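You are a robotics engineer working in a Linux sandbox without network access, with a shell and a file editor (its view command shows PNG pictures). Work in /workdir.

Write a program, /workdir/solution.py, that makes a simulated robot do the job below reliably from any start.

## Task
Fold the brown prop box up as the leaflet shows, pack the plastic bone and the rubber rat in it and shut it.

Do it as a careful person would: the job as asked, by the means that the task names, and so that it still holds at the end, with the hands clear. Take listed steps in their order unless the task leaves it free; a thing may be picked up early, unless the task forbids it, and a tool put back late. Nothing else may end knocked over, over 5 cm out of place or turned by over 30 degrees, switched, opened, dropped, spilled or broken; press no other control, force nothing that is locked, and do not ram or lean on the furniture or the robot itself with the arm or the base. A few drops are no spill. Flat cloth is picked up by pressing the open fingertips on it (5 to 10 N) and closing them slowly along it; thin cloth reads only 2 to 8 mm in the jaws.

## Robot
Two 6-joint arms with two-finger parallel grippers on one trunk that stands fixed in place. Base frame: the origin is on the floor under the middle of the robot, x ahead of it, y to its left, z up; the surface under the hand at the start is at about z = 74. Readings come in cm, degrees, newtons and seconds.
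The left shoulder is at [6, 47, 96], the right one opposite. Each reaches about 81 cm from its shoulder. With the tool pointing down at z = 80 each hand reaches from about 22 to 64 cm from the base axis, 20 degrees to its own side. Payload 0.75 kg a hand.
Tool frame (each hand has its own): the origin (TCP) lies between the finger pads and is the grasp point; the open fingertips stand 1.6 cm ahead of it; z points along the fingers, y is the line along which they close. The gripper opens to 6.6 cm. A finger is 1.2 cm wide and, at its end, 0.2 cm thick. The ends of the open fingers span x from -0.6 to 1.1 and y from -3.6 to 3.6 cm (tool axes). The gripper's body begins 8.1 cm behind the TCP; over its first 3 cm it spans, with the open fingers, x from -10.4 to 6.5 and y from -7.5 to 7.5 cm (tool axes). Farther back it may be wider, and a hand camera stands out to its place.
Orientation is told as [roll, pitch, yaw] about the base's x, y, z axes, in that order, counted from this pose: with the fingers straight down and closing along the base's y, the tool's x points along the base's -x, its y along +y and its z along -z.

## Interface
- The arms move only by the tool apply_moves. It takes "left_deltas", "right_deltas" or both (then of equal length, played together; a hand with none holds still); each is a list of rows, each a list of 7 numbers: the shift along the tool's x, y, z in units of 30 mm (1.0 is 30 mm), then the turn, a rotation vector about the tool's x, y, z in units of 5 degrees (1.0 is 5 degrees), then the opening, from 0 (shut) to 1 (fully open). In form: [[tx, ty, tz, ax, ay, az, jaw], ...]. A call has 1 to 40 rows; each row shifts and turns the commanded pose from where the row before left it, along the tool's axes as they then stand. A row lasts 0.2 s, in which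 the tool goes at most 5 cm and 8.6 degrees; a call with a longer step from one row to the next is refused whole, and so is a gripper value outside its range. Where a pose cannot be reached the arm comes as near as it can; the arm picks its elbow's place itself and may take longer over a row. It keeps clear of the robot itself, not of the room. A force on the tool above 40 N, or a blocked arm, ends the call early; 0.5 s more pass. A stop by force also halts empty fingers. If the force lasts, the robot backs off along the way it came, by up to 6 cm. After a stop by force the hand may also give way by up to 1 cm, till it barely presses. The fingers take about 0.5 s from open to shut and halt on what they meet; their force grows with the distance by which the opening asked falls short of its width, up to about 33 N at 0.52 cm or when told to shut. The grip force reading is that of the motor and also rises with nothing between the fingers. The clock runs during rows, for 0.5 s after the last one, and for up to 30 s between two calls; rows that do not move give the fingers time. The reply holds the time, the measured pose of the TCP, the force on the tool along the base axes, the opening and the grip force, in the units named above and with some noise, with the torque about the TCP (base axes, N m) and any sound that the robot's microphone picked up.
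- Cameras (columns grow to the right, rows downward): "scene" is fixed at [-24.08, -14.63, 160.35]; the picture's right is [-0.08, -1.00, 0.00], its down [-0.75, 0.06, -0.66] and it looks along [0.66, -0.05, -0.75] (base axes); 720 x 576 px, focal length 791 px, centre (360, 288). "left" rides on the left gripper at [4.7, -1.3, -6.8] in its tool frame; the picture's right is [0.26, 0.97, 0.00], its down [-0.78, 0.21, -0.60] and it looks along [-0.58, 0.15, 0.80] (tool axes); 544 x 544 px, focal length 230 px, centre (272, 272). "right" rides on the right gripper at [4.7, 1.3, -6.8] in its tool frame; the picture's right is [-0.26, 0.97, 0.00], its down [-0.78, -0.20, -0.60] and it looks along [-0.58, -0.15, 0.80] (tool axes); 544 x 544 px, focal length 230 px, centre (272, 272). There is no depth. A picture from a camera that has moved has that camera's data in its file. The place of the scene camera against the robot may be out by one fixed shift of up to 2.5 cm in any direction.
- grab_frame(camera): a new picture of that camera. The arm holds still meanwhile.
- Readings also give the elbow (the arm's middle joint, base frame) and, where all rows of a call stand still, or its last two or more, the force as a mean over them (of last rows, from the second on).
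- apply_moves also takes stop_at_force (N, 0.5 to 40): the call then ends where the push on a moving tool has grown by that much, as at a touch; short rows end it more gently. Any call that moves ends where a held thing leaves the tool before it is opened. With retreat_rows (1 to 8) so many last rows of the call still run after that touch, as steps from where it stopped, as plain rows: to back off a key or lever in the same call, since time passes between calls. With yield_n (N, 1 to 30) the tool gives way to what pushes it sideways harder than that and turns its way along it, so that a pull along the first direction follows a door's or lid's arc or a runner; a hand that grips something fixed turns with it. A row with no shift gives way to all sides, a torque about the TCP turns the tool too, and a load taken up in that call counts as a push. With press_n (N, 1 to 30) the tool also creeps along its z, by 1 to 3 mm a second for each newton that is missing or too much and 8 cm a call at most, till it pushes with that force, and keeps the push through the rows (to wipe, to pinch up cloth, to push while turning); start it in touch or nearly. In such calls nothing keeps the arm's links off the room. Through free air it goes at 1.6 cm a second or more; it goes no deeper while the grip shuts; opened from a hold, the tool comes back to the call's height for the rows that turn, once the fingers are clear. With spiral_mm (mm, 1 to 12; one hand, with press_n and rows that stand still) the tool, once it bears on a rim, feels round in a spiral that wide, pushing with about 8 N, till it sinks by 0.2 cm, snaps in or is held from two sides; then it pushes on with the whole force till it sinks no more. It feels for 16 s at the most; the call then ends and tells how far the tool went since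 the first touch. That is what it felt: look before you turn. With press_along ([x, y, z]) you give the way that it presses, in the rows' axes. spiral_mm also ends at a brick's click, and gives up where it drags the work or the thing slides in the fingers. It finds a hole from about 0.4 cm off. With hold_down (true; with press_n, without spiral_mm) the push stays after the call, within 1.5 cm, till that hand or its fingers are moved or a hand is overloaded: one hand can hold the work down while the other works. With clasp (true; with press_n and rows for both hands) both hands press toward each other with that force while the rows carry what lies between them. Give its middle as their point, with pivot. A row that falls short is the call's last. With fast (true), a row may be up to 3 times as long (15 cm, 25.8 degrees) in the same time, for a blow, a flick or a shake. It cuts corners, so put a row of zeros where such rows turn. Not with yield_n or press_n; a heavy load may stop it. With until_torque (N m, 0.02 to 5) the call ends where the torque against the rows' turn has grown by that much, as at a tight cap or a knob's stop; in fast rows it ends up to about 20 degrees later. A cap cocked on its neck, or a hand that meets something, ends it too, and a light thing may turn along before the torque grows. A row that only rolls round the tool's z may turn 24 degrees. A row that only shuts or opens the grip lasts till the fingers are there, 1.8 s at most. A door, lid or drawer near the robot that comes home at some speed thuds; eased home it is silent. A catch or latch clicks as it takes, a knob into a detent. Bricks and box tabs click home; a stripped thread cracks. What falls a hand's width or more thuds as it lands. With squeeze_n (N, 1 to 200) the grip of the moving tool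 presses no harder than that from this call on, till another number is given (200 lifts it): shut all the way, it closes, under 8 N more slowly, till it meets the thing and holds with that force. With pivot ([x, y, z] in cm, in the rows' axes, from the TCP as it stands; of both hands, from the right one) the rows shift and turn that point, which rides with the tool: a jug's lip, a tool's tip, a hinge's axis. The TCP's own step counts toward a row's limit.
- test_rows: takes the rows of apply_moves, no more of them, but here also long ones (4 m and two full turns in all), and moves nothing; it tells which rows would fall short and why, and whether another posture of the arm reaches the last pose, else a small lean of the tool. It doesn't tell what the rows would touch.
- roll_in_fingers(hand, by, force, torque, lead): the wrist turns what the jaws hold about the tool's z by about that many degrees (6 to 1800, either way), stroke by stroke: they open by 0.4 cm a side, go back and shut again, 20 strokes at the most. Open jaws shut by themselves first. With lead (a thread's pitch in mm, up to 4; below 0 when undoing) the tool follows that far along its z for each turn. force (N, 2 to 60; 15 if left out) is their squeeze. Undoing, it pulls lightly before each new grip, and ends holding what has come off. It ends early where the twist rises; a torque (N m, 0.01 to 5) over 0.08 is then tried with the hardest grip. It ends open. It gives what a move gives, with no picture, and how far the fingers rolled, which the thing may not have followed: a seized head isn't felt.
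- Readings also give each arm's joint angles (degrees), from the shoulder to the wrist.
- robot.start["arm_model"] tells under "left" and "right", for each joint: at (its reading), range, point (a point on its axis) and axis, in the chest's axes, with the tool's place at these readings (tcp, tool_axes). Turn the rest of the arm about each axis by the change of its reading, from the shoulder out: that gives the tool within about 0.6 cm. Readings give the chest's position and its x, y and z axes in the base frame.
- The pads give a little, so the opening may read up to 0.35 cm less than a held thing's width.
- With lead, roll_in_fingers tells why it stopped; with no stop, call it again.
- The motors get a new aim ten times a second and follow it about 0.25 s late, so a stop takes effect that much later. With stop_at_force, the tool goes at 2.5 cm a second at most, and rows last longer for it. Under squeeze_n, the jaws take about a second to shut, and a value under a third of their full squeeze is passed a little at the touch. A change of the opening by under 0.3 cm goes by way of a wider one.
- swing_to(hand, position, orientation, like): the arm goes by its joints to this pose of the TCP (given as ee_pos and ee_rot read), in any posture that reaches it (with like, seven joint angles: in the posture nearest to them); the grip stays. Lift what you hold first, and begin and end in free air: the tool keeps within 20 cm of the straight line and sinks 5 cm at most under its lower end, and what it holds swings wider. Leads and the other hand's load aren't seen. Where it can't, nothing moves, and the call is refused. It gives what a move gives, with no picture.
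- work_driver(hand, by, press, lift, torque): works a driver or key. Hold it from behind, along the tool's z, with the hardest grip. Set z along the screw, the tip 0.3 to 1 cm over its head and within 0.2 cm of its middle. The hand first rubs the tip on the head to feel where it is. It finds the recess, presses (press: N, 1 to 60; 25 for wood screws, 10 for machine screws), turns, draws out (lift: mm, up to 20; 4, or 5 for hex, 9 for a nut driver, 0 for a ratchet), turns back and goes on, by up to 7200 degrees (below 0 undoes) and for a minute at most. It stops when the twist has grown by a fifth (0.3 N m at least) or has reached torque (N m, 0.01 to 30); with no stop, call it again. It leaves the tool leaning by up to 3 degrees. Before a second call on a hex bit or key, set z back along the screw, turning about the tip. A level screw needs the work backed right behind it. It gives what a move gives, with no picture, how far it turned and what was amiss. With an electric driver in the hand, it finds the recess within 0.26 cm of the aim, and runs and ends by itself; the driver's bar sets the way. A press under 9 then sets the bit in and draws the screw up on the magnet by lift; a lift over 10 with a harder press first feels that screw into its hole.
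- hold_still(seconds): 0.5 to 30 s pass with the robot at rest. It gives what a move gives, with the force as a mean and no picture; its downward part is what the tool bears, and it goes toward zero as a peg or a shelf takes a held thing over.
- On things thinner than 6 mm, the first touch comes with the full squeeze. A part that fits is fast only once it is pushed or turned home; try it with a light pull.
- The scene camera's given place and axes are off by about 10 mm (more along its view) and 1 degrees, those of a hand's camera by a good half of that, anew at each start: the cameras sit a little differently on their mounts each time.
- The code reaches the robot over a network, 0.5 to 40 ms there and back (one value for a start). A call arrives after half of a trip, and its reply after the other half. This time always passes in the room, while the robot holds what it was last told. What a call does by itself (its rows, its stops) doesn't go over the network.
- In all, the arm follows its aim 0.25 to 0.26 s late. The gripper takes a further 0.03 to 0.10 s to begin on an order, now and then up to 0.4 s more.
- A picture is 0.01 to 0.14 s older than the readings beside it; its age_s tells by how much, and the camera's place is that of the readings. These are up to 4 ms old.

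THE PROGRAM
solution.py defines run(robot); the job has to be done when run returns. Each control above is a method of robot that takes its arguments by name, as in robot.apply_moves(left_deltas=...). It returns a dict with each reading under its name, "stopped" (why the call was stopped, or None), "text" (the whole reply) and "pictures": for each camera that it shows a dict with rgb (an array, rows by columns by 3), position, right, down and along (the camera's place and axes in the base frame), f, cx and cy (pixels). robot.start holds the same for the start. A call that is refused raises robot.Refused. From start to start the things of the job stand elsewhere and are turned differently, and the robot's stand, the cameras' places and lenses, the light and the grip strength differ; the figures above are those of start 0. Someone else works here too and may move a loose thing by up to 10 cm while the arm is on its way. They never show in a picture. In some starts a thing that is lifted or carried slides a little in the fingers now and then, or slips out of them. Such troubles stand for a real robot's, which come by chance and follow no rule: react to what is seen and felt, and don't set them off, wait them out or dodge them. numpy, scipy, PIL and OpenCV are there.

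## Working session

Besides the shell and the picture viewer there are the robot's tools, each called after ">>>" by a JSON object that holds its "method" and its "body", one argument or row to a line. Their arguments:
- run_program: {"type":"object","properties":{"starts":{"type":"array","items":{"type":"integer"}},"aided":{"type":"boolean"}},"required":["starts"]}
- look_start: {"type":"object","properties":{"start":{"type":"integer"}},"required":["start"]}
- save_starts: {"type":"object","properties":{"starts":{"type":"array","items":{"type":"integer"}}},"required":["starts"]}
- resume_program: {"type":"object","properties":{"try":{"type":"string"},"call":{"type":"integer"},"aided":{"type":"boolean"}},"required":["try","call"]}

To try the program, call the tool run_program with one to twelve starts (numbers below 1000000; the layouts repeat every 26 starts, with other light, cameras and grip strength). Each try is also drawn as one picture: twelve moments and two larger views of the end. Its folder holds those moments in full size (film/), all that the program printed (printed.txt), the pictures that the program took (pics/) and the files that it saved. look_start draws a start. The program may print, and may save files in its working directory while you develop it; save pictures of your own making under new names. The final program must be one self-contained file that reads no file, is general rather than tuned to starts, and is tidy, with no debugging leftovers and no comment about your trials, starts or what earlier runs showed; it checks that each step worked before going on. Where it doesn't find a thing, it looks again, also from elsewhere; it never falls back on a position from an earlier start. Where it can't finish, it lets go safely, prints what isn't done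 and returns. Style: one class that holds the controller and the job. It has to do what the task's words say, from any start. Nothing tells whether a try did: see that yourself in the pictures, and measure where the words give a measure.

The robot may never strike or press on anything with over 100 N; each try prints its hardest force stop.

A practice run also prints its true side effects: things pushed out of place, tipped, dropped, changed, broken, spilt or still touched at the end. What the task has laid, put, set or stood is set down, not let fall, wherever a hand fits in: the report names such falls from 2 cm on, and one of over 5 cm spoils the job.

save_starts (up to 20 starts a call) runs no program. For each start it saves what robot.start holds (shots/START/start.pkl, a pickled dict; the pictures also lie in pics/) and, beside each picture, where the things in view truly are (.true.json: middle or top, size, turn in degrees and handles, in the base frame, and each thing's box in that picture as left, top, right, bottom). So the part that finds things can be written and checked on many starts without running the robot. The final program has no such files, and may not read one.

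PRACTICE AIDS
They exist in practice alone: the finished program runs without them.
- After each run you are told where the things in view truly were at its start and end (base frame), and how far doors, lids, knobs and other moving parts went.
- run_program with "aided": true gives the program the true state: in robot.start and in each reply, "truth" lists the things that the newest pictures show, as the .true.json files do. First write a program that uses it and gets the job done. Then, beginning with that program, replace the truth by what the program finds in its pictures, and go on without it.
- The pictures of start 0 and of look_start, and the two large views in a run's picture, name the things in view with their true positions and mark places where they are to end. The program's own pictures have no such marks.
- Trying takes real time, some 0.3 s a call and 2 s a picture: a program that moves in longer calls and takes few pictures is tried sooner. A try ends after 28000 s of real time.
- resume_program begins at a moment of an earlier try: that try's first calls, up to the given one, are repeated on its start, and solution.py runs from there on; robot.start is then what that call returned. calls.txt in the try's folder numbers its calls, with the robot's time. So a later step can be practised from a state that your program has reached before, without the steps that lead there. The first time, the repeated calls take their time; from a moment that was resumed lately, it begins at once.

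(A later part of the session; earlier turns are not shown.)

```bash
cd /workdir; cat fin/f_core.py
```

```text
# ---------------------------------------------------------------- the controller and the job

class Stuck(Exception):
    """The job cannot go on."""


@dataclass
class Arm:
    q: np.ndarray               # the joint angles wanted
    sent: tuple                 # the pose last commanded
    jaw: float
    tip: tuple
    push: np.ndarray            # the force wanted, in base axes
    direction: np.ndarray       # the way each joint last went, which sets its friction
    bias: np.ndarray            # the learnt rest of each joint's lag
    bias_variance: np.ndarray


# The estimate: errors of both arms and of the scene camera, the box's x, y, yaw, and all fold angles
STATE = {'left': slice(0, 30), 'right': slice(30, 60), 'scene': slice(60, 66), 'box': slice(66, 69), 'folds': slice(69, 84)}
STATION_GRID = range(30, 55, 2), range(-34, 5, 2), range(-42, 43, 6)     # places considered for the box
STATIONS = np.array(list(product(*STATION_GRID)), float)
PARKED = {'left': (vec(21, 25, 103), about(2, -90) @ DOWN), 'right': (vec(29, -45, 104), DOWN)}
PATIENCE = 2200     # seconds after which a setback ends the job


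class BoxJob:
    """Drives both arms, keeps track of the box with the cameras, and does the job stage by stage."""

    def __init__(self, robot):
        self.robot, self.reply = robot, robot.start
        self.arms = {h: Arm(read_joints(h, self.reply), read_pose(h, self.reply), self.reply[h + '_grip_width'], tuple(TIP),
                            np.zeros(3), np.zeros(6), np.zeros(6), np.ones(6)) for h in HANDS}
        self.state = np.zeros(84)
        self.state[STATE['box']] = 42, -12, 0
        self.doubt = np.diag(np.r_[ARM_ERROR, ARM_ERROR, [1.6] * 3, [.9] * 3, 12, 12, 25, [.2] * len(NAMES)] ** 2)
        self.colours = {}       # the table's colour as each camera sees it
        self.lenses = {}        # each hand's camera as a view in the tool's frame, with what the fingers hide
        self.room = None        # distance to whatever may stand in an arm's way, over the floor plan
        self.table = None       # distance to the edge of the free table top
        self.items = {}         # (x, y, yaw) of the things still on the table
        self.packed = {}        # (x, y, yaw) in the box frame of those in the box
        self.moves = Counter()  # how often each thing has been moved aside
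        self.steps, self.margins = plan_steps(), {}
        self.studied = set()    # the hands whose errors have been measured
        self.fresh = None       # the camera that has seen the box since it was last touched
        self.heard = ''         # the sounds since the front wall was first rolled
        self.locked = False     # whether the front wall has clicked home

    # ------------------------------------------------------------ driving the soft arms

    def call(self, control, **arguments):
        self.reply = getattr(self.robot, control)(**arguments)
        self.heard += ' '.join(line for line in self.reply['text'].split('\n') if line.startswith('heard'))
        return self.reply

    def wait(self, seconds):
        self.call('hold_still', seconds=seconds)

    def width(self, hand):
        return self.reply[hand + '_grip_width']

    def command(self, hand, share=1.):
        """The pose to command so that the arm, with its sag and friction, rests where wanted and pushes as wanted."""
        arm = self.arms[hand]
        tcp, tool, axes, points = forward(hand, arm.q)
        load = gravity_torque(tcp, tool, axes, points)[0] - 6.5
        trail, push = arm.direction * (FRICTION + [0, .1 * load, 0, 0, 0, 0]), share * arm.push
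        if push.any():      # friction reads as force too: keep the two together under the robot's force stop
            friction = np.linalg.lstsq(np.hstack([cross(axes, tcp - points) / 100, axes]), trail * STIFFNESS, rcond=None)[0][:3]
            shares = np.arange(1, .6, -.04)
            felt = np.linalg.norm(friction + shares[:, None] * push, axis=1)
            push = push * shares[np.argmax(felt < max(40, felt.min() + 1.5))]
        strain = cross(axes, tcp + tool @ arm.tip - points) / 100 @ push / STIFFNESS
        return forward(hand, arm.q + trail + strain + arm.bias - [0, .39 + .22 * load, .05, 0, 0, 0])[:2]

    def next_row(self, hand, share=1.):
        arm, (tcp, tool) = self.arms[hand], self.command(hand, share)
        position, frame = arm.sent
        shift, spin = frame.T @ (tcp - position), rotvec(frame.T @ tool)
        scale = 1 / max(1, np.linalg.norm(shift) / 4.8, np.linalg.norm(spin) / 8.4)
        arm.sent = position + frame @ shift * scale, frame @ turn(spin * scale)
        return [float(x) for x in (*(shift * scale / 3), *(spin * scale / 5), np.clip(arm.jaw / OPEN, 0, 1))]

    def play(self, hand, steps, learn=True, retries=2, smooth=False, **options):
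        """Go through steps of (joint angles, push, jaw); where a call ends early, go on from there.  True if all were done."""
        arm, done, misses = self.arms[hand], 0, 0
        while True:
            start = read_joints(hand, self.reply)
            at, run, rows, marks = arm.q if np.linalg.norm(arm.push) > 5 else start, np.zeros(6), [], []
            for i in range(done, len(steps)):
                change = steps[i][0] - at
                going = (change * arm.direction > 0) | (abs(change) > .12)
                direction = np.where(going, np.sign(change), arm.direction)
                run, at = (direction == arm.direction) * run + going * abs(change), np.where(going, steps[i][0], at)
                reverses, arm.direction = (abs(direction - arm.direction) * FRICTION).max() > .9, direction
                for step in [(arm.q, arm.push, arm.jaw)] * bool(reverses and not smooth) + [steps[i]] * (1 + (i == len(steps) - 1)):
                    arm.q, arm.push, arm.jaw = step
                    rows.append(self.next_row(hand))
                    marks.append((i, replace(arm)))
            last = self.send(hand, rows, **options)
            if last is None:
                break
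            done, mark = marks[last]
            if self.reply['stopped']:
                self.resume(hand, steps[done][0] - (steps[done - 1][0] if done else start))
                retries -= 1
            else:       # out of reach: the robot's aim stays at the nearest pose that it can take
                vars(arm).update(vars(mark))
                if not arm.push.any():
                    arm.q = read_joints(hand, self.reply)
                    arm.sent = self.command(hand)
                done, misses = done + 1, misses + 1
            if retries < 0 or misses > 8 or done == len(steps):
                return retries >= 0 and abs(steps[-1][0] - arm.q).max() < 3
        gripping = self.reply[hand + '_grip_force'] > 8 and self.width(hand) > .1
        if np.linalg.norm(arm.push) < 8 and not gripping and (learn or arm.push.any()):
            noise = vec(.15, .17, .3, .6, .3, .8) ** 2 + arm.push.any() * vec(1.2, .5, .3, 1, .8, .5) ** 2
            variance = arm.bias_variance + .03 * noise
            gain = variance / (variance + noise) * (run > .7)
            lag = np.clip(arm.q - read_joints(hand, self.reply), -2, 2)
            arm.bias, arm.bias_variance = arm.bias + gain * lag, variance * (1 - gain) + .01
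        return True

    def send(self, hand, rows, **options):
        """Play rows; if they end early, gives the index of the last one."""
        for first in range(0, len(rows), 40):
            reply = self.call('apply_moves', **{hand + '_deltas': rows[first:first + 40]}, **options)
            why = reply['stopped'] or ''.join(re.findall('out of reach.*', reply['text']))
            if why:
                row = re.search(r'row (\d+)', why)
                return min(len(rows) - 1, first + (int(row.group(1)) - 1 if row else 0))
        return None

    def resume(self, hand, heading):
        """A stop leaves both arms aimed where they stand: take that up, and press again with a hand that holds."""
        for h, arm in self.arms.items():
            arm.sent, arm.bias, arm.bias_variance = read_pose(h, self.reply), np.zeros(6), np.ones(6)
        arm = self.arms[hand]
        arm.q, arm.push, arm.direction = read_joints(hand, self.reply), np.zeros(3), np.zeros(6)
        arm.bias = np.clip(1.25 * heading, -FRICTION, FRICTION)
        for h in HANDS:
            if self.arms[h].push.any():
                self.call('apply_moves', **{h + '_deltas': [self.next_row(h, share) for share in (.3, .6, .8, 1, 1)]})

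    def solve(self, hand, way, near=None):
        """Motor angles that truly bring the tool to a pose given in the box frame, or None."""
        goal = way.carried(*self.frame())
        tcp, tool = goal.tcp, goal.R
        for _ in range(2):
            q = joints_for(hand, tcp, tool, near)
            if q is None:
                return None
            real_tcp, real_tool, _ = true_pose(hand, q, self.state[STATE[hand]])
            tcp, tool = tcp + goal.tcp - real_tcp, goal.R @ real_tool.T @ tool
        q = joints_for(hand, tcp, tool, near)
        return None if q is None or joint_margin(q) < -6 else np.clip(q, *(JOINT_RANGE + [3, -3]).T)

    def in_box(self, way):
        origin, frame = self.frame()
        return way.carried(-frame.T @ origin, frame.T)

    def here(self, hand, measured=False):
        """The hand's pose in the box frame: as wanted, or as read."""
        arm = self.arms[hand]
        tcp, tool, _ = true_pose(hand, read_joints(hand, self.reply) if measured else arm.q, self.state[STATE[hand]])
        return self.in_box(Way(tcp + tool @ arm.tip, tool, arm.jaw, arm.push, tip=arm.tip))

    def move(self, hand, *ways, step=2, **options):
        """Go in straight lines through poses given in the box frame."""
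        arm, frame, steps = self.arms[hand], self.frame()[1], []
        arm.tip = ways[0].tip
        last, q = self.here(hand), arm.q
        for way in ways:
            spin, more = rotvec(way.R @ last.R.T), np.subtract(way.push, last.push)
            count = int(np.ceil(max(way.rows, np.linalg.norm(way.p - last.p) / step, np.linalg.norm(spin) / 5,
                                    np.linalg.norm(more) / 4) - 1e-3))
            for t in np.arange(1, count + 1) / count:
                q = self.solve(hand, replace(way, p=last.p + t * (way.p - last.p), R=turn(t * spin) @ last.R), q)
                if q is None:
                    raise Stuck(f'the {hand} hand cannot reach its work')
                steps.append((q, (frame @ (last.push + t * more)).round(6), last.jaw + t * (way.jaw - last.jaw)))
            last = way
        return self.play(hand, steps, **options)

    def approach(self, hand, *ways):
        """A move that should touch nothing."""
        if not self.move(hand, *ways, retries=0):
            raise Stuck(f'the {hand} hand met something on its way')

    # ------------------------------------------------------------ free air

    def arm_margin(self, hand, tcp, tool, jaw=OPEN, reach=57):
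        """How far (cm, roughly) any array of poses in the base frame is from the arm's limits and from obstacles."""
        q, elbow, stretch = inverse(hand, tcp, tool)
        corners = tcp[..., None, :] + GRIPPER_CORNERS @ np.swapaxes(tool, -1, -2)
        trunk = np.min([np.maximum(corners[..., 0] - 19, corners[..., 2] - 86).min(-1), np.maximum(tcp[..., 0] - 21, tcp[..., 2] - 92),
                        np.linalg.norm((tcp - SHOULDER[hand])[..., :2], axis=-1) - 19], 0)
        margins = [joint_margin(q) / 4 - 1, (q[..., 4] - 12) / 4, reach - stretch, trunk, (corners[..., 2].min(-1) - TABLE_Z) * 3]
        if self.room is not None:
            balls, radii = hand_balls(tcp, tool, jaw)
            forearm = elbow[..., None, :] + (balls[..., len(GRIPPER) - 1, :] - elbow)[..., None, :] * np.arange(4)[:, None] / 4
            margins += [(floor_plan(self.room, balls) - radii).min(-1), floor_plan(self.room, forearm).min(-1) - 4]
        return np.min(margins, 0), q

    def card_points(self):
        """Points all over the box as it now stands, in the base frame."""
        origin, frame = self.frame()
        return origin + box_points(self.state[STATE['folds']]) @ frame.T

    def air_margin(self, hand, poses, jaw):
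        """The margin of poses (TCP, axes) that are to touch nothing: not the box, the things or the other hand."""
        tcp, tool = (np.array(x) for x in zip(*poses))
        balls, radii = hand_balls(tcp, tool, jaw)
        card = self.card_points()
        other = HANDS[hand == 'left']
        other_balls, other_radii = hand_balls(*forward(other, self.arms[other].q)[:2], self.arms[other].jaw)
        margins = [self.arm_margin(hand, tcp, tool, jaw, 60)[0] + 2,
                   (balls[..., 2] - radii).min(-1) - TABLE_Z - 3.5,
                   (np.linalg.norm(balls[:, :, None] - other_balls, axis=-1) - radii[:, None] - other_radii).min((1, 2)) - 2,
                   (cKDTree(card).query(balls)[0] - radii).min(-1) - 1]
        return np.min(margins, 0)

    def swing(self, hand, goal, jaw, **options):
        """Go to joint angles by the route that keeps best clear: direct, higher up, or drawn back."""
        arm = self.arms[hand]

        def detour(q, lift, pull):
            tcp, tool = forward(hand, q)[:2]
            return joints_for(hand, tcp + lift * UP - pull * unit((tcp - SHOULDER[hand]) * [1, 1, 0]), tool, q)

        def spread(route):
            stops, path = [arm.q, *route, goal], []
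            for a, b in zip(stops, stops[1:]):
                (p0, r0), (p1, r1) = forward(hand, a)[:2], forward(hand, b)[:2]
                count = 1 + int(max(abs(b - a).max() / 6, np.linalg.norm(p1 - p0) / 3.5, np.linalg.norm(rotvec(r0.T @ r1)) / 6.5))
                path += [a + (b - a) * t for t in np.arange(1, count + 1) / count]
            return path

        home = joints_for(hand, *PARKED[hand])
        detours = [[]] + [[detour(arm.q, *d), detour(goal, *d)] for d in ((6, 0), (13, 3), (6, 10), (13, 18))]
        detours += [[detour(arm.q, 8, 4), home, detour(goal, 8, 4)], [home]]
        ends = min(1, self.air_margin(hand, [forward(hand, q)[:2] for q in (arm.q, goal)], jaw).min() - .3)
        best = -np.inf, None
        for route in detours:
            if best[0] < ends and all(q is not None for q in route):
                path = spread(route)
                margin = self.air_margin(hand, [forward(hand, q)[:2] for q in path], jaw).min()
                if margin > best[0] + .2:
                    best = margin, path
        return self.play(hand, [(q, np.zeros(3), jaw) for q in best[1]], smooth=True, **options)

    def travel(self, hand, way, **options):
        goal = self.solve(hand, way)
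        if goal is None:
            raise Stuck(f'the {hand} hand cannot reach its work')
        self.arms[hand].tip = way.tip
        return self.swing(hand, goal, way.jaw, **options)

    def park(self, hand):
        goal = joints_for(hand, *PARKED[hand])
        if abs(goal - self.arms[hand].q).max() > 3:
            self.swing(hand, goal, OPEN)

    def draw_back(self, hand):
        """From the start pose: straight back towards the trunk before anything else."""
        tcp, tool = forward(hand, self.arms[hand].q)[:2]
        back = vec(min(tcp[0], PARKED[hand][0][0] + 4), tcp[1], max(tcp[2], 101))
        for position, axes in ((back, tool), (back, PARKED[hand][1])):
            self.move(hand, self.in_box(Way(position, axes, tip=(0, 0, 0))), step=3.5, smooth=True)
        self.park(hand)

    # ------------------------------------------------------------ keeping track of the box

    def frame(self):
        return box_frame(self.state[STATE['box']])

    def angle(self, name):
        return self.state[STATE['folds']][INDEX[name]]

    def spread(self, part):
        return np.sqrt(np.diag(self.doubt)[STATE[part]])

    def disturbed(self, shift=1.2, spin=3.):
        """The box has been touched: it may have slid, and its creases may have crept."""
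        folds, self.fresh = self.state[STATE['folds']], None
        creep = np.where((folds > 3) & ~(self.locked & HELD_BY_TABS), 1.2, .15)
        self.doubt[66:, 66:] += np.diag(np.r_[shift, shift, spin, creep] ** 2)

    def expect(self, name, angle, spread):
        i = STATE['folds'].start + INDEX[name]
        self.state[i], self.doubt[i], self.doubt[:, i] = angle, 0, 0
        self.doubt[i, i] = spread ** 2

    def shoot(self, camera):
        picture = self.robot.grab_frame(camera=camera)['pictures'][camera]
        return camera, picture, None if camera == 'scene' else read_joints(camera, self.reply)

    def camera(self, name, picture, q):
        """A camera's true axes (rows) and place in the base frame, and how they depend on the estimate."""
        error = self.state[STATE[name]]
        axes, eye = np.array([picture[k] for k in ('right', 'down', 'along')], float).T, np.array(picture['position'], float)
        if name == 'scene':
            axes, eye, jacobian = turn(error[3:]) @ axes, eye + error[:3], np.eye(6)
        else:
            read_tcp, read_tool = forward(name, q)[:2]
            tcp, tool, jacobian = true_pose(name, q, error)
            axes, eye = tool @ turn(error[9:12]) @ read_tool.T @ axes, tcp + tool @ (read_tool.T @ (eye - read_tcp) + error[6:9])
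            jacobian[:3] += np.radians(cross(jacobian[3:].T, eye - tcp).T)
            jacobian[:3, 6:9] = jacobian[3:, 9:12] = tool
        u, _, vt = np.linalg.svd(axes)
        return (u @ vt).T, eye, jacobian

    def view(self, shot):
        """A shot, prepared, with its camera in the base frame but heights counted from the table."""
        name, picture, q = shot
        axes, eye, _ = self.camera(*shot)
        view = prepare(picture, self.colours.get(name, np.zeros(3)))
        view.axes, view.eye = axes, eye - TABLE_Z * UP
        if name not in self.colours:
            rays = view.rays(np.moveaxis(np.indices(view.tint.shape)[::-1], 0, -1))
            ground = view.eye[:2] - rays[..., :2] * view.eye[2] / np.minimum(rays[..., 2:], -.01)
            where = (ground[..., 0] > 28) & (np.linalg.norm(ground - self.state[STATE['box']][:2] + [0, 6], axis=-1) < 28)
            colour = table_colour(picture['rgb'], where) if where.sum() > 5000 else None
            if colour is None:
                return None
            self.colours[name] = colour
            return self.view(shot)
        if name in HANDS:
            tcp, tool = forward(name, q)[:2]
            hidden = np.minimum(view.hidden, self.lenses.get(name, view).hidden)
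            self.lenses[name] = replace(view, axes=axes @ tool, eye=tool.T @ (eye - tcp), hidden=hidden)
        return view

    def interpret(self, shot, view, doubt, guess=None):
        """Fit the box to a shot, afresh or from a guessed change: share and number of points matched, estimate, doubt, change."""
        axes, eye, jacobian = self.camera(*shot)
        state, folds = self.state.copy(), self.state[STATE['folds']].copy()

        def from_box():
            origin, frame = box_frame(state[STATE['box']])
            view.axes, view.eye = axes @ frame, frame.T @ (eye - origin)
            return origin, frame

        origin, frame = from_box()
        shift, _, spin = np.sqrt(np.diag(doubt)[STATE['box']])
        if shift > 8:
            found = search_box(view, folds, min(2.5 * shift, 32), min(3 * spin, 72))
            state[STATE['box']] += *(frame[:2, :2] @ found[:2]), found[2]
            origin, frame = from_box()
        link = np.zeros((6 + len(NAMES), len(state)))
        link[:6, STATE[shot[0]]], link[6:, STATE['folds']] = jacobian, np.eye(len(NAMES))
        link[[0, 1, 5], [66, 67, 68]], link[:3, 68] = -1, -np.radians(cross(UP, eye - origin))
        link[:6] = np.kron(np.eye(2), frame.T) @ link[:6]
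        prior = link @ doubt @ link.T + np.diag(np.r_[[.05] * 3, [.1] * 3, [.3] * len(NAMES)] ** 2)
        if guess is None:
            change, left, hits, share = fit_box(view, folds, prior)
        else:
            change, left, hits, share = fit_edges(view, folds, prior, guess, (2.8, 2, 1.4, 1.1, 1))
            share *= change @ np.linalg.solve(prior, change) < 45
        gain = doubt @ link.T @ np.linalg.inv(prior)
        doubt = doubt - gain @ (prior - left) @ gain.T
        return share, hits, state + gain @ change, (doubt + doubt.T) / 2, change

    def update(self, shot, slack=5):
        """Correct the estimate by a shot.  False if it does not fit even with the box moved and its creases off by `slack`."""
        known, view = shot[0] in self.colours, self.view(shot)
        if view is None:
            return False
        fit = self.interpret(shot, view, self.doubt)
        if fit[0] < .82:
            worked = MOVED_BY @ (self.state[STATE['folds']] > 15)
            moved = self.interpret(shot, view, self.doubt + np.diag(np.r_[np.zeros(66), 5, 5, 10, slack * worked] ** 2))
            if moved[0] > max(fit[0] + .1, .78) and moved[1] > fit[1]:
                fit = self.interpret(shot, view, self.doubt, guess=moved[4])
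                fit = moved if fit[0] < moved[0] - .05 else fit
        share, hits, state, doubt, _ = fit
        if hits < 35 or share < .7:
            if not known:
                del self.colours[shot[0]]
            return False
        self.state, self.doubt, self.fresh = state, doubt, shot[0]
        return True

    def agreement(self, shot):
        """How well the estimate explains a shot."""
        (axes, eye, _), (origin, frame) = self.camera(*shot), self.frame()
        view = self.view(shot)
        return likeness(replace(view, axes=axes @ frame, eye=frame.T @ (eye - origin)), self.state[STATE['folds']]) if view else 0

    def look(self, camera, **options):
        return self.update(self.shoot(camera), **options)
```

```bash
cd /workdir; cat fin/g_plan.py fin/z_dev.py fin/x3.py
```

```text
    # ------------------------------------------------------------ looking about

    def role_margins(self, role, poses, obstacles=None):
        """The margin of each of a role's options (columns) with its work at each of some poses (rows)."""
        origin, frame = box_frame(poses)
        tcp, tool = origin[:, None] + role.tcps @ np.swapaxes(frame, 1, 2), frame[:, None] @ role.tools
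        margin, q = self.arm_margin(role.hand, tcp, tool, role.ways[0].jaw, role.reach)
        if obstacles:
            centres, radii = hand_balls(tcp, tool, role.ways[0].jaw)
            room = (obstacles.query(centres, distance_upper_bound=7)[0] - radii).min(-1)
            margin = np.min([margin, 1 + np.minimum(2 * room, 3 * room), 3 * (joint_margin(q) - 5.5)], 0)
        wrapped = np.maximum.reduceat(q[..., 5], role.starts, 1) - np.minimum.reduceat(q[..., 5], role.starts, 1) > 215
        return np.minimum.reduceat(margin, role.starts, 1) - 9 * wrapped

    def in_the_clear(self, hand, ways):
        """Those of some poses in the box frame that the hand can take in free air, with their margins."""
        goals = [way.carried(*self.frame()) for way in ways]
        return self.air_margin(hand, [(goal.tcp, goal.R) for goal in goals], OPEN) - 1.5

    def overviews(self, hand, target, heights):
        """Poses from which a hand's camera sees a point of the box frame well, with the joint angles for them."""
        tools = [aim(lean(*down), vec(*polar(yaw), 0)) for down in [(0, 0), *product(range(0, 360, 60), (20, 38))] for yaw in range(0, 360, 30)]
        ways = [viewing(target, tool, height) for tool in tools if tool[2] @ [-.4, 0, .9] < -.66 for height in heights]
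        margins = self.in_the_clear(hand, ways)
        found = [(way, self.solve(hand, way)) for way, margin in zip(ways, margins) if margin > min(1.5, margins.max() - 1)]
        return [(way, q) for way, q in found if q is not None]

    def study(self, hand, count):
        """Look at the box from very different postures, which shows where the hand truly is against its readings."""
        self.studied.add(hand)
        self.park(HANDS[hand == 'left'])
        targets = ((0, 0), (0, -16)) if hand == 'right' else ((0, 4), (0, 12))
        postures = np.array([q for target in targets for _, q in self.overviews(hand, target, (9, 14))])
        if not len(postures):
            return
        steepness = [forward(hand, q)[1][2] @ [.4, 0, -.9] for q in postures]
        chosen, weight = [postures[np.argmax(steepness)]], vec(1, 1, 1, 1.5, 1.5, .5)
        while len(chosen) < count:
            chosen.append(postures[np.linalg.norm((postures[:, None] - chosen) * weight, axis=-1).min(1).argmax()])
        for q in chosen[:1] + sorted(chosen[1:], key=lambda q: q[5] * (1 if chosen[0][5] < 0 else -1)):
            self.swing(hand, q, OPEN)
            self.look(hand)

    def best_outlook(self, hand, outlooks):
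        """Of some poses, and those higher up or nearer the box's middle, the one in the clear that shows the work best."""
        lens, spot, ways = self.lenses[hand], outlooks[0].p * [1, 1, 0], []
        for way, inward, height in product(outlooks, (0, 4, 8), (0, 3, 6, 10)):
            ways.append(way.shifted(height * UP - inward * unit(spot + [0, 2, 0]), jaw=OPEN))
        margins = self.in_the_clear(hand, ways)

        def cost(way):
            view = replace(lens, axes=lens.axes @ way.R.T, eye=way.tcp + way.R @ lens.eye)
            return shortcoming(view, self.state[STATE['folds']], self.spread('folds'), spot) + .07 * np.linalg.norm(way.p - ways[0].p)

        return min((way for way, margin in zip(ways, margins) if margin > min(0, margins.max() - .1)), key=cost)

    def locate(self, hand, outlooks):
        """Look at the box with the hand turned as it will work; if that fails, from elsewhere."""
        here, near = self.here(hand), outlooks[0]
        if self.fresh == hand and np.linalg.norm(here.p - near.p) < 14 and np.linalg.norm(rotvec(here.R.T @ near.R)) < 25:
            return
        self.travel(hand, self.best_outlook(hand, outlooks))
        if not self.look(hand):
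            self.find_box(hand)
            self.travel(hand, self.best_outlook(hand, outlooks))
            self.look(hand)

    def find_box(self, hand, slack=10):
        for height in (15, 21, 26):
            postures = [q for _, q in self.overviews(hand, (0, -2), (height,))]
            for sign in (1, -1) if postures else ():
                self.swing(hand, min(postures, key=lambda q: abs(q[5] + 60 * sign) + abs(q[3]) + abs(q[4] - 80)), OPEN)
                if self.look(hand, slack=slack):
                    return
                slack = 22
        if not self.look('scene', slack=slack):
            raise Stuck('the box cannot be made out')

    def survey(self):
        """Find the box, the two things and the free part of the table."""
        for hand in ('right', 'left'):
            self.draw_back(hand)
        shots = [self.shoot('scene')]
        found = self.update(shots[0])
        for x, y, tilt, flip in ((37, -42, -25, 1), (39, -25, 0, 1), (40, -12, 20, 1), (40, -4, 42, 1), (37, -8, 32, -1)):
            self.swing('right', joints_for('right', vec(x, y, 104), aim(lean(90, tilt), vec(-flip, 0, 0))), OPEN)
            shots.append(self.shoot('right'))
            found |= self.update(shots[-1])
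        if not found:
            self.find_box('right')
        views = [self.view(shot) for shot in shots if shot[0] in self.colours]
        sightings = {name: max((find_item(v, name, vec(48, 2), 30) for v in views), key=lambda x: x[0]) for name in (RAT, BONE)}
        self.items = {name: pose for name, (score, pose) in sightings.items() if score > ITEM_SEEN}
        self.table, self.room = map_room(views, np.vstack([self.card_points()[:, :2], *map(item_points, self.items.values())]))
        for name in sightings.keys() - self.items.keys():
            self.find_thing(name)

    # ------------------------------------------------------------ where the box should lie

    def place_margin(self, step, poses):
        """How well the box lies on the table at some poses, as far as a step needs."""
        origin, frame = box_frame(poses)
        support, card = (origin[:, None, :2] + points[:, :2] @ np.swapaxes(frame[:, :2, :2], 1, 2) for points in (step.support, step.outline))
        return np.min([2 * floor_plan(self.table, support).min(1), floor_plan(self.table, card).min(1) + 9,
                       floor_plan(self.room, card).min(1) - 1.5, card[..., 1].min(1) + 62,
                       (card[..., 0] - np.where(step.outline[:, 2] > 1, 21, 17)).min(1)], 0)

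    def step_margin(self, step, poses):
        margin = self.place_margin(step, poses)
        for role in step.roles:
            hopeful = np.flatnonzero(margin > -4)
            for part in np.array_split(hopeful, len(hopeful) // 400 + 1) if len(hopeful) else ():
                margin[part] = np.minimum(margin[part], self.role_margins(role, poses[part]).max(1))
        return margin

    @staticmethod
    def item_gap(zone, poses, points):
        """The gap between a zone in the box frame, at some poses, and a thing along `points`."""
        local = (points - poses[..., None, :2]) @ about(2, poses[..., 2])[..., :2, :2]
        return zone.query(local, distance_upper_bound=12)[0].min(-1) - 2.3

    def route(self, name):
        """Where the box should lie for this step and each later one: well within reach, with few moves."""
        names = list(self.steps)[list(self.steps).index(name):]
        poses, values, value = np.vstack([self.state[STATE['box']], STATIONS]), [], np.zeros(1)
        for step in map(self.steps.get, names[::-1]):
            if step not in self.margins:
                grid = self.step_margin(step, STATIONS).reshape([len(axis) for axis in STATION_GRID])
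                self.margins[step] = (grid - .3 * np.minimum(4, grid - minimum_filter(grid, 3))).ravel()
            margin = np.r_[self.step_margin(step, poses[:1]), self.margins[step]]
            cost = .12 * np.maximum(3 - margin, 0) ** 2 + 2 * np.maximum(.3 - margin, 0)
            for thing, item in self.items.items():
                cost += (.3 + .4 * self.moves[thing]) * (self.item_gap(step.zone, poses, item_points(item)) < 1.5)
            if step is self.steps[name]:
                cost[0] -= .7 * (margin[0] > .8)
                cost += .06 * abs(poses[:, 2] - poses[0, 2]) * (not wall_pinches(self.state[STATE['folds']]))
            value = cost + np.minimum(value, value.min() + 1.3)
            values.insert(0, value)
        chosen = [0]
        for value in values:
            effort = abs(poses - poses[chosen[-1]]) @ [.01, .01, .02]
            chosen.append(np.argmin(value + effort + (effort > 0)))
        return dict(zip(names, poses[chosen[1:]]))

    def choose(self, name):
        """The best means for each role of a step, with the box where it is."""
        pose = self.state[STATE['box']][None]
        return [role.means[np.argmax(np.minimum(self.role_margins(role, pose)[0], 2.5) + role.merits)] for role in self.steps[name].roles]

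    def arrange(self, name, outlooks):
        """Bring the box to where a step can be done, clear the way and have a close look; gives the means for the step."""
        step = self.steps[name]
        hand = step.roles[0].hand
        for attempt in range(6):
            route = self.route(name)
            if self.clear_way(route):
                continue
            away = abs(route[name] - self.state[STATE['box']]) @ [1, 1, .25]
            if attempt < 5 and away > 3 * (self.step_margin(step, self.state[STATE['box']][None])[0] > -.3):
                self.drag(route[name])
                continue
            if hand not in self.studied:
                self.study(hand, 7)
            self.park(HANDS[hand == 'left'])
            before = self.state[STATE['box']].copy()
            self.locate(hand, outlooks(*self.choose(name)))
            if abs(self.state[STATE['box']] - before) @ [1, 1, .3] < 1.5:
                break
        if self.step_margin(step, self.state[STATE['box']][None])[0] < -2:
            raise Stuck(f'there is no room to fold the {name}')
        return self.choose(name)

    def drag_path(self, goal, pinched):
        """Poses from here to a goal; a card that is only pressed on turns only while it slides, so it goes round in circles."""
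        start = self.state[STATE['box']]
        change = goal - start
        laps = 0 if pinched else np.ceil(max(0, abs(change[2]) / 1.5 - np.linalg.norm(change[:2]) - 3) / 14)
        t = np.linspace(0, 1, 8 + 12 * int(laps))[:, None]
        return start + t * change + 2.2 * np.hstack([1 - cos(360 * laps * t), sin(360 * laps * t), 0 * t])

    def plan_drag(self, goal, ways, pinched):
        """The best of some holds on the box for taking it to a goal: its worth, the hold, and whether it is a pinch."""
        obstacles = cKDTree(raised_card(self.state[STATE['folds']]))
        options = [(way, [way, way.raised(7)], -2 * (1 + way.R[2, 2])) for way in ways if clearance(way, obstacles) > .6]
        if not options:
            return -99, None, pinched
        role, path = Role('right', options), self.drag_path(goal, pinched)
        origin, frame = box_frame(path)
        support = floor_plan(self.table, origin[:, None] + np.array([way.p for way in role.means]) @ np.swapaxes(frame, 1, 2))
        worth = np.minimum(self.role_margins(role, path), support - 4 + 99 * pinched).min(0).clip(None, 3) + role.merits
        return worth.max() + 2.4 * pinched, role.means[worth.argmax()], pinched

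    def drag(self, goal):
        """Slide the box over the table: by a raised side wall, or else with both open fingertips pressed on it."""
        self.park('left')
        _, way, pinched = max(self.plan_drag(goal, wall_pinches(self.state[STATE['folds']]), True),
                              self.plan_drag(goal, blank_presses(), False), key=lambda plan: plan[0])
        if way is None:
            raise Stuck('there is no hold on the box to move it by')
        self.locate('right', [way.raised(7)])
        self.approach('right', way.raised(6))
        if pinched:
            self.approach('right', way)
            held = way.raised(.15, jaw=0)
            self.move('right', replace(held, rows=6), squeeze_n=12, learn=False)
        else:
            held = replace(way, push=-11 * UP)
            self.touch_down('right', held)
        self.move('right', *(self.in_box(held.carried(*box_frame(pose))) for pose in self.drag_path(goal, pinched)), step=1.2, smooth=True)
        self.state[STATE['box']] = goal
        self.move('right', replace(way, rows=4), way.raised(1.3, rows=3), way.raised(7), learn=False)
        self.disturbed(*((.8, 2) if pinched else (1.5, 7)))
        self.locate('right', [way.raised(7)])

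    def touch_down(self, hand, way):
        """Come down on the card and press as `way` says."""
        self.approach(hand, way.raised(1))
        self.move(hand, replace(way, push=-3 * UP, rows=3), replace(way, rows=4))

    def lift_off(self, hand, height=10):
        way = self.here(hand)
        self.move(hand, way.raised(0, rows=4), way.raised(1.3, rows=3), way.raised(height), learn=False)


# ================================================================ development only
import pickle, time, os, traceback
cv2.setNumThreads(1)
np.set_printoptions(precision=2, suppress=True, linewidth=200)
STD=('clock','ee_pos','ee_rot','force','torque','grip_width','grip_force','joint angles','elbow','chest position','chest axes','mean force')
def V(v,d=1): return '('+','.join(f'{x+0:.{d}f}' for x in np.round(v,d)+0.)+')'
def short(n): return ''.join(w[0] for w in n.split())
plain_fit=fit_box
def fit_box(view,folds,prior):
    s=Dev.it; r=plain_fit(view,folds,prior); s.fits.append(r); s.scanned=np.flatnonzero(np.diag(prior)[6:]>16); return r
class Dev(BoxJob):
    cap=2250
    def __init__(s,robot):
        super().__init__(robot); Dev.it=s; s.fits=[]; s.out=open('log.txt','w'); s.calls=0; s.T={}; s.shots=[]; s.verbose=0; s.told={}; s.note(robot.start); s.t0=time.time()
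    def say(s,*a): print(f'#{s.calls}',*a,file=s.out,flush=True)
    def note(s,r):
        for t in r.get('truth',[]): s.T[t['name'].replace('brown prop box ','')]=t
    def call(s,control,**k):
        if s.reply['clock']>s.cap: raise StopIteration
        r=super().call(control,**k); s.calls+=1; s.note(r)
        extra=[l for l in r['text'].split('\n') if l.split(':')[0].replace('left_','').replace('right_','') not in STD and 'allow a turn' not in l and 'stops so far' not in l]
        extra=' '.join(extra).replace('stopped: ','').replace('the force on the tool passed its limit','F').replace(' hand','').replace('out of reach, approached as far as the arm can','OUT').split('(the readings')[0].split('; the commanded')[0]
        if extra: s.say('  !',extra[:330],*[V(s.here(h,True).p) for h in HANDS if h+'_deltas' in k])
        return r
    def shoot(s,camera):
        r=s.robot.grab_frame(camera=camera); s.calls+=1; s.note(r); s.seen=[t['name'].replace('brown prop box ','') for t in r.get('truth',[])]
        shot=(camera,r['pictures'][camera],None if camera=='scene' else read_joints(camera,s.reply)); s.shot_no=s.calls
        pic={k:v for k,v in shot[1].items() if k!='rgb'}; pic['rgb']=cv2.imencode('.png',shot[1]['rgb'])[1]
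        pickle.dump(dict(shot=(camera,pic,shot[2]),state=s.state.copy(),doubt=s.doubt.astype(np.float64),colours=dict(s.colours),T=dict(s.T),items=dict(s.items)),open(f'shot{s.calls:03d}.pkl','wb'))
        return shot
    def errors(s):
        b=s.T.get('brown prop box'); f=s.state[STATE['folds']]; sd=s.spread('folds'); x=s.state[STATE['box']]
        e='' if not b else 'e'+V([*(x[:2]-b['centre'][:2]),wrap(x[2]-b['yaw']-180)])
        tr=lambda n:s.T[n]['now'] if n in s.T else np.nan
        return V(x,0)+e+' '+' '.join(f"{short(n)}={f[i]:.0f}~{sd[i]:.0f}"+(f'/{tr(n):.0f}' if n in s.T else '') for i,n in enumerate(NAMES) if i in s.scanned or abs(f[i]-tr(n))>5)
    def update(s,shot,**k):
        s.scanned=[]; s.fits=[]; ok=super().update(shot,**k)
        s.say('  look',shot[0][0],'ok' if ok else 'BAD',*[f'{r[2]}:{r[3]:.2f}' for r in s.fits],s.errors()); return ok
    def sight(s,name,shot,middle,half):
        ok=super().sight(name,shot,middle,half); t=s.T.get(name)
        s.say('  sight',name,ok,V(s.items[name]) if ok else '',V([*(s.items[name][:2]-t['centre'][:2]),wrap(s.items[name][2]-t['yaw'],180)]) if ok and t else ''); return ok
    def drag(s,goal): s.say(' drag',V(s.state[66:69],0),'->',V(goal,0)); super().drag(goal)
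    def stroke(s,f,a,sq,*more,**k):
        b=s.T.get('brown prop box'); r=super().stroke(f,a,sq,*more,**k); o=''
        if b:
            s.note(s.robot.grab_frame(camera='scene')); s.calls+=1; o='slid%.1f'%((np.subtract(s.T['brown prop box']['centre'],b['centre']))@s.frame()[1]@f.out)
        s.say(f' stroke {a:.0f} sq{PINCHES.index(sq) if sq in PINCHES else 9}',V(f.along[:2],0),f.slant,f.corner,'peak',r and round(r),o); return r
    def overbend(s,f,a,*k): s.say(f' overbend {a:.0f}'); return super().overbend(f,a,*k)
    def plan_carry(s,name,*a,**k):
        r=super().plan_carry(name,*a,**k); s.say(' carry',name,f'{r[0]:.1f}',r[1],*([V(r[2],0),V(r[3][0].R[:,2])] if r[1] else [])); return r
    def move(s,hand,*ways,**k):
        r=super().move(hand,*ways,**k)
        if s.verbose:
            h=s.here(hand,True); p=h.p; s.say('   ',hand[0],V(p),'e'+V(p-ways[-1].p),'r'+V(rotvec(h.R@ways[-1].R.T)),f'j{ways[-1].jaw:.1f}',f'w{s.width(hand):.1f}','F'+V(s.frame()[1].T@s.reply[hand+'_force'],0),s.spy())
        return r
    def spy(s):
        if not s.T or s.verbose<2: return ''
        s.note(s.robot.grab_frame(camera='scene')); s.calls+=1; now={short(n):round(s.T[n]['now']) for n in NAMES if n in s.T and 'now' in s.T[n]}; b=s.T['brown prop box']; x=s.state[66:69]
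        o=' '.join(f'{k}={v}' for k,v in now.items() if abs(v-s.told.get(k,0))>2); s.told.update({k:v for k,v in now.items() if abs(v-s.told.get(k,0))>2})
        return o+' B'+V([*((b['centre'][:2]-x[:2])@s.frame()[1][:2,:2]),wrap(b['yaw']+180-x[2])])
    def store(s):
        d={k:v for k,v in s.__dict__.items() if k not in('robot','reply','out','steps','margins','fits','last_fit','verbose','last','verb','t0')}; d['arms']={h:vars(a) for h,a in s.arms.items()}
        d['lenses']={h:{k:(x if k in('f','centre','hidden','axes','eye') else None) for k,x in vars(a).items()} for h,a in s.lenses.items()}
        pickle.dump(d,open(f'state{s.calls}.pkl','wb'))
    def load(s,f):
        s.__dict__.update(pickle.load(open(f,'rb'))); s.arms={h:Arm(**a) for h,a in s.arms.items()}; s.lenses={h:View(**{'small_card':None,**a}) for h,a in s.lenses.items()}
    def perform(s,title,work):
        i=[t for t,_,_ in s.stages()].index(title); s.verbose=s.verb.get(i,0); s.say(f'== {i} {title} t={s.reply["clock"]:.0f} real={time.time()-s.t0:.0f}'); s.store()
        if i>s.last: raise StopIteration
        try: work()
        except (Stuck,s.robot.Refused,ValueError) as e: s.say('== SETBACK',title,str(e)[:200],traceback.format_exc()[-500:]*isinstance(e,ValueError)); raise
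        finally: s.verbose=0
    def stages(s):
        for title,done,work in super().stages(): yield title,done,partial(s.perform,title,work)
    def go(s,last=99,verbose={}):
        s.last,s.verb=last,verbose
        try: s.run()
        except StopIteration: pass
        except Exception as e: s.say('== FAIL',traceback.format_exc()[-900:])
        s.say('== END',f't={s.reply["clock"]:.0f} real={time.time()-s.t0:.0f}',s.lid_is_shut(),list(s.packed))
def run(robot):
    s=Dev(robot); s.verb={}; s.last=99; s.survey(); s.study('right',7); s.store(); n=int(os.getcwd().split('start')[-1])
    def lift():
        caught=0
        for pinch in ((9, 9, -1, 4, 0), *PINCHES) if n%2 else PINCHES[1:]:
            flap, = s.arrange('inner wall', Flap.outlooks)
            lifted = s.stroke(flap, max(0, s.inner_slope()), pinch, top=30, hold=3) is not None
            s.disturbed(); caught+=lifted
            for name in ('wall top', 'inner wall'): s.expect(name, s.angle(name) + 3 * lifted, 3.5)
            s.locate('right', flap.outlooks())
            if caught>=(1 if n%2 else 2): return
    s.lift_inner_edge=lift
    s.cap=520
    s.say('== 1',f't={s.reply["clock"]:.0f}')
    try:
        s.verbose=0
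        hold=s.hold
        def h2(*a): hold(*a); s.verbose=2
        s.hold=h2
        s.bend_wall_top()
    except Stuck as e: s.say('STUCK',e); s.let_go()
    except StopIteration: pass
    s.say('== 2',f't={s.reply["clock"]:.0f}')
```

```bash
cd /workdir; ls runs/081_start29 | grep -v -E '^shot|^state' ; ls runs/081_start29/state*; sed -n '172,181p' runs/081_start29/calls.txt | cut -c1-400; ls runs/081_start49/pics | sed -n '60,100p' | tr '\n' ' '; tail -20 runs/081_start29/log.txt | cut -c1-200; cat t52.py; cat vw.py | head -30
```

```text
calls.txt
film
film.png
log.txt
pics
printed.txt
solution.py
runs/081_start29/state0.pkl
runs/081_start29/state118.pkl
runs/081_start29/state17.pkl
runs/081_start29/state203.pkl
runs/081_start29/state235.pkl
runs/081_start29/state32.pkl
172 393.5 s grab_frame
173 396.1 s apply_moves
174 398.7 s apply_moves
175 404.5 s apply_moves
176 412.1 s hold_still
177 416.6 s apply_moves
178 418.8 s apply_moves
179 420.2 s apply_moves
180 420.2 s grab_frame
181 427.0 s apply_moves
117_right.png 125_scene.json 125_scene.png 127_right.json 127_right.png 129_right.json 129_right.png 137_scene.json 137_scene.png 139_right.json 139_right.png 148_scene.json 148_scene.png 150_right.json 150_right.png 159_right.json 159_right.png 161_right.json 161_right.png 169_right.json 169_right.png 178_right.json 178_right.png 180_right.json 180_right.png 188_right.json 188_right.png 190_right.json 190_right.png 199_right.json 199_right.png 201_right.json 201_right.png 209_right.json 209_right.png 211_right.json 211_right.png 219_right.json 219_right.png 227_right.json 227_right.png #213  drag (33,-26,21) -> (38,-24,18)
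#215   look r ok 107:0.94 (33,-26,21)e(-1.1,0.4,0.1) 
#222   look r ok 128:0.74 165:0.94 (39,-26,31)e(-1.0,0.4,0.7) ls=70~1/69 rs=78~2/77 lfe=-1~1/-0 rfe=-3~1/-0 lbe=0~1/-0 rbe=1~2/-0
#224   look r ok 143:0.97 (39,-26,31)e(-1.0,0.3,0.6) 
#224  overbend 69
#232   look r ok 136:0.99 (37,-28,31)e(-1.0,0.4,0.4) ls=70~1/68 lfe=-1~1/-0 lbe=1~1/-0
#232 == SETBACK raising the left side the left side does not stay up 
#235   look r ok 145:0.94 (37,-28,31)e(-0.9,0.3,0.5) 
#235 == 3 raising the left side t=584 real=884
#237   look r ok 139:0.96 (37,-28,32)e(-0.9,0.3,0.5) 
#237  overbend 70
#245   look r ok 129:0.98 (34,-30,33)e(-1.0,0.4,-0.1) ls=69~1/68 lfe=-1~1/-0 lbe=1~1/-0
#245  drag (34,-30,33) -> (38,-24,18)
#247   look r ok 111:0.93 (34,-30,33)e(-1.0,0.4,-0.1) 
#254   look r ok 35:0.17 171:0.97 (39,-26,32)e(-1.1,0.4,0.6) ls=70~1/69 rs=77~2/77 lfe=-1~1/-0 rfe=-4~1/-0 lbe=0~1/-0 rbe=3~2/-0
#256   look r ok 143:0.97 (39,-26,31)e(-1.0,0.3,0.4) 
#256  overbend 69
#264   look r ok 132:0.99 (36,-28,33)e(-1.2,0.3,0.5) ls=69~1/68 lfe=-1~1/-0 lbe=1~1/-0
#264 == SETBACK raising the left side the left side does not stay up 
#265 == END t=677 real=1009 False []
import pickle,glob,numpy as np,os,types
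import solution as S
os.makedirs('/tmp/w',exist_ok=True)
start=pickle.load(open('shots/0/start.pkl','rb'))
for run in ('079_start13','079_start8'):
    f=sorted(glob.glob(f'/workdir/runs/{run}/state*.pkl'),key=lambda f:int(f.split('state')[1][:-4]))[-3]
    os.chdir('/tmp/w')
    s=S.Dev(types.SimpleNamespace(start=start)); s.load(f)
    for pose in (s.items[S.RAT],S.vec(62.1,11.9,144),S.vec(69,20.7,20),S.vec(64.3,22.2,94)):
        s.items[S.RAT]=pose
        a=s.plan_carry(S.RAT,*s.slots()); b=s.plan_carry(S.RAT,*s.resting_places(S.RAT,s.route('lid')))
        print(run,pose,round(a[0],1),a[1],a[2],'|',round(b[0],1),b[1],b[2],b[3] and b[3][0].R[:,2])
    print(s.frame()[1][0],s.holds('left'))
# python3 vw.py run shotno... : refit shots and draw the result (green fit, red truth folds)
import sys,pickle,types,numpy as np,cv2,importlib
sys.path.insert(0,'/workdir'); from solution import *
def job(d):
    s=BoxJob.__new__(BoxJob); s.state=d['state'].copy(); s.doubt=d['doubt'].copy(); s.colours=dict(d['colours']); s.items=dict(d['items']); s.lenses={}; s.fresh=None; return s
def load(run,n):
    d=pickle.load(open(f'/workdir/runs/{run}/shot{int(n):03d}.pkl','rb')); c,p,q=d['shot']; p=dict(p); p['rgb']=cv2.imdecode(p['rgb'],1); return d,(c,p,q)
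def draw(s,shot,folds,im,col):
    v=s.view(shot); axes,eye,_=s.camera(*shot); o,f=s.frame(); v.axes,v.eye=axes@f,f.T@(eye-o)
    e=visible_edges(v,folds)
    if e:
        for px,fr in zip(e.pixel,e.free): cv2.circle(im,(int(px[0]+.5),int(px[1]+.5)),2 if fr else 1,col,-1)
if __name__=='__main__':
    ims=[]; run=None
    for a in sys.argv[1:]:
        if '_' in a: run=a; continue
        d,shot=load(run,a); s=job(d); ok=s.update(shot); im=shot[1]['rgb'][...,::-1].copy()
        f=s.state[STATE['folds']]; t=np.array([d['T'].get(n,{}).get('now',f[i]) for i,n in enumerate(NAMES)])
        if abs(t-f).max()>4: draw(s,shot,t,im,(0,0,255))
        draw(s,shot,f,im,(0,255,0)); cv2.putText(im,f'{a} {ok}',(5,20),0,.7,(255,0,0),2); ims.append(cv2.resize(im,(500,500)))
    while len(ims)%3 and len(ims)>3: ims.append(0*ims[0])
    cv2.imwrite('/workdir/v/a.png',np.vstack([np.hstack(ims[i:i+3]) for i in range(0,len(ims),3)]))
```

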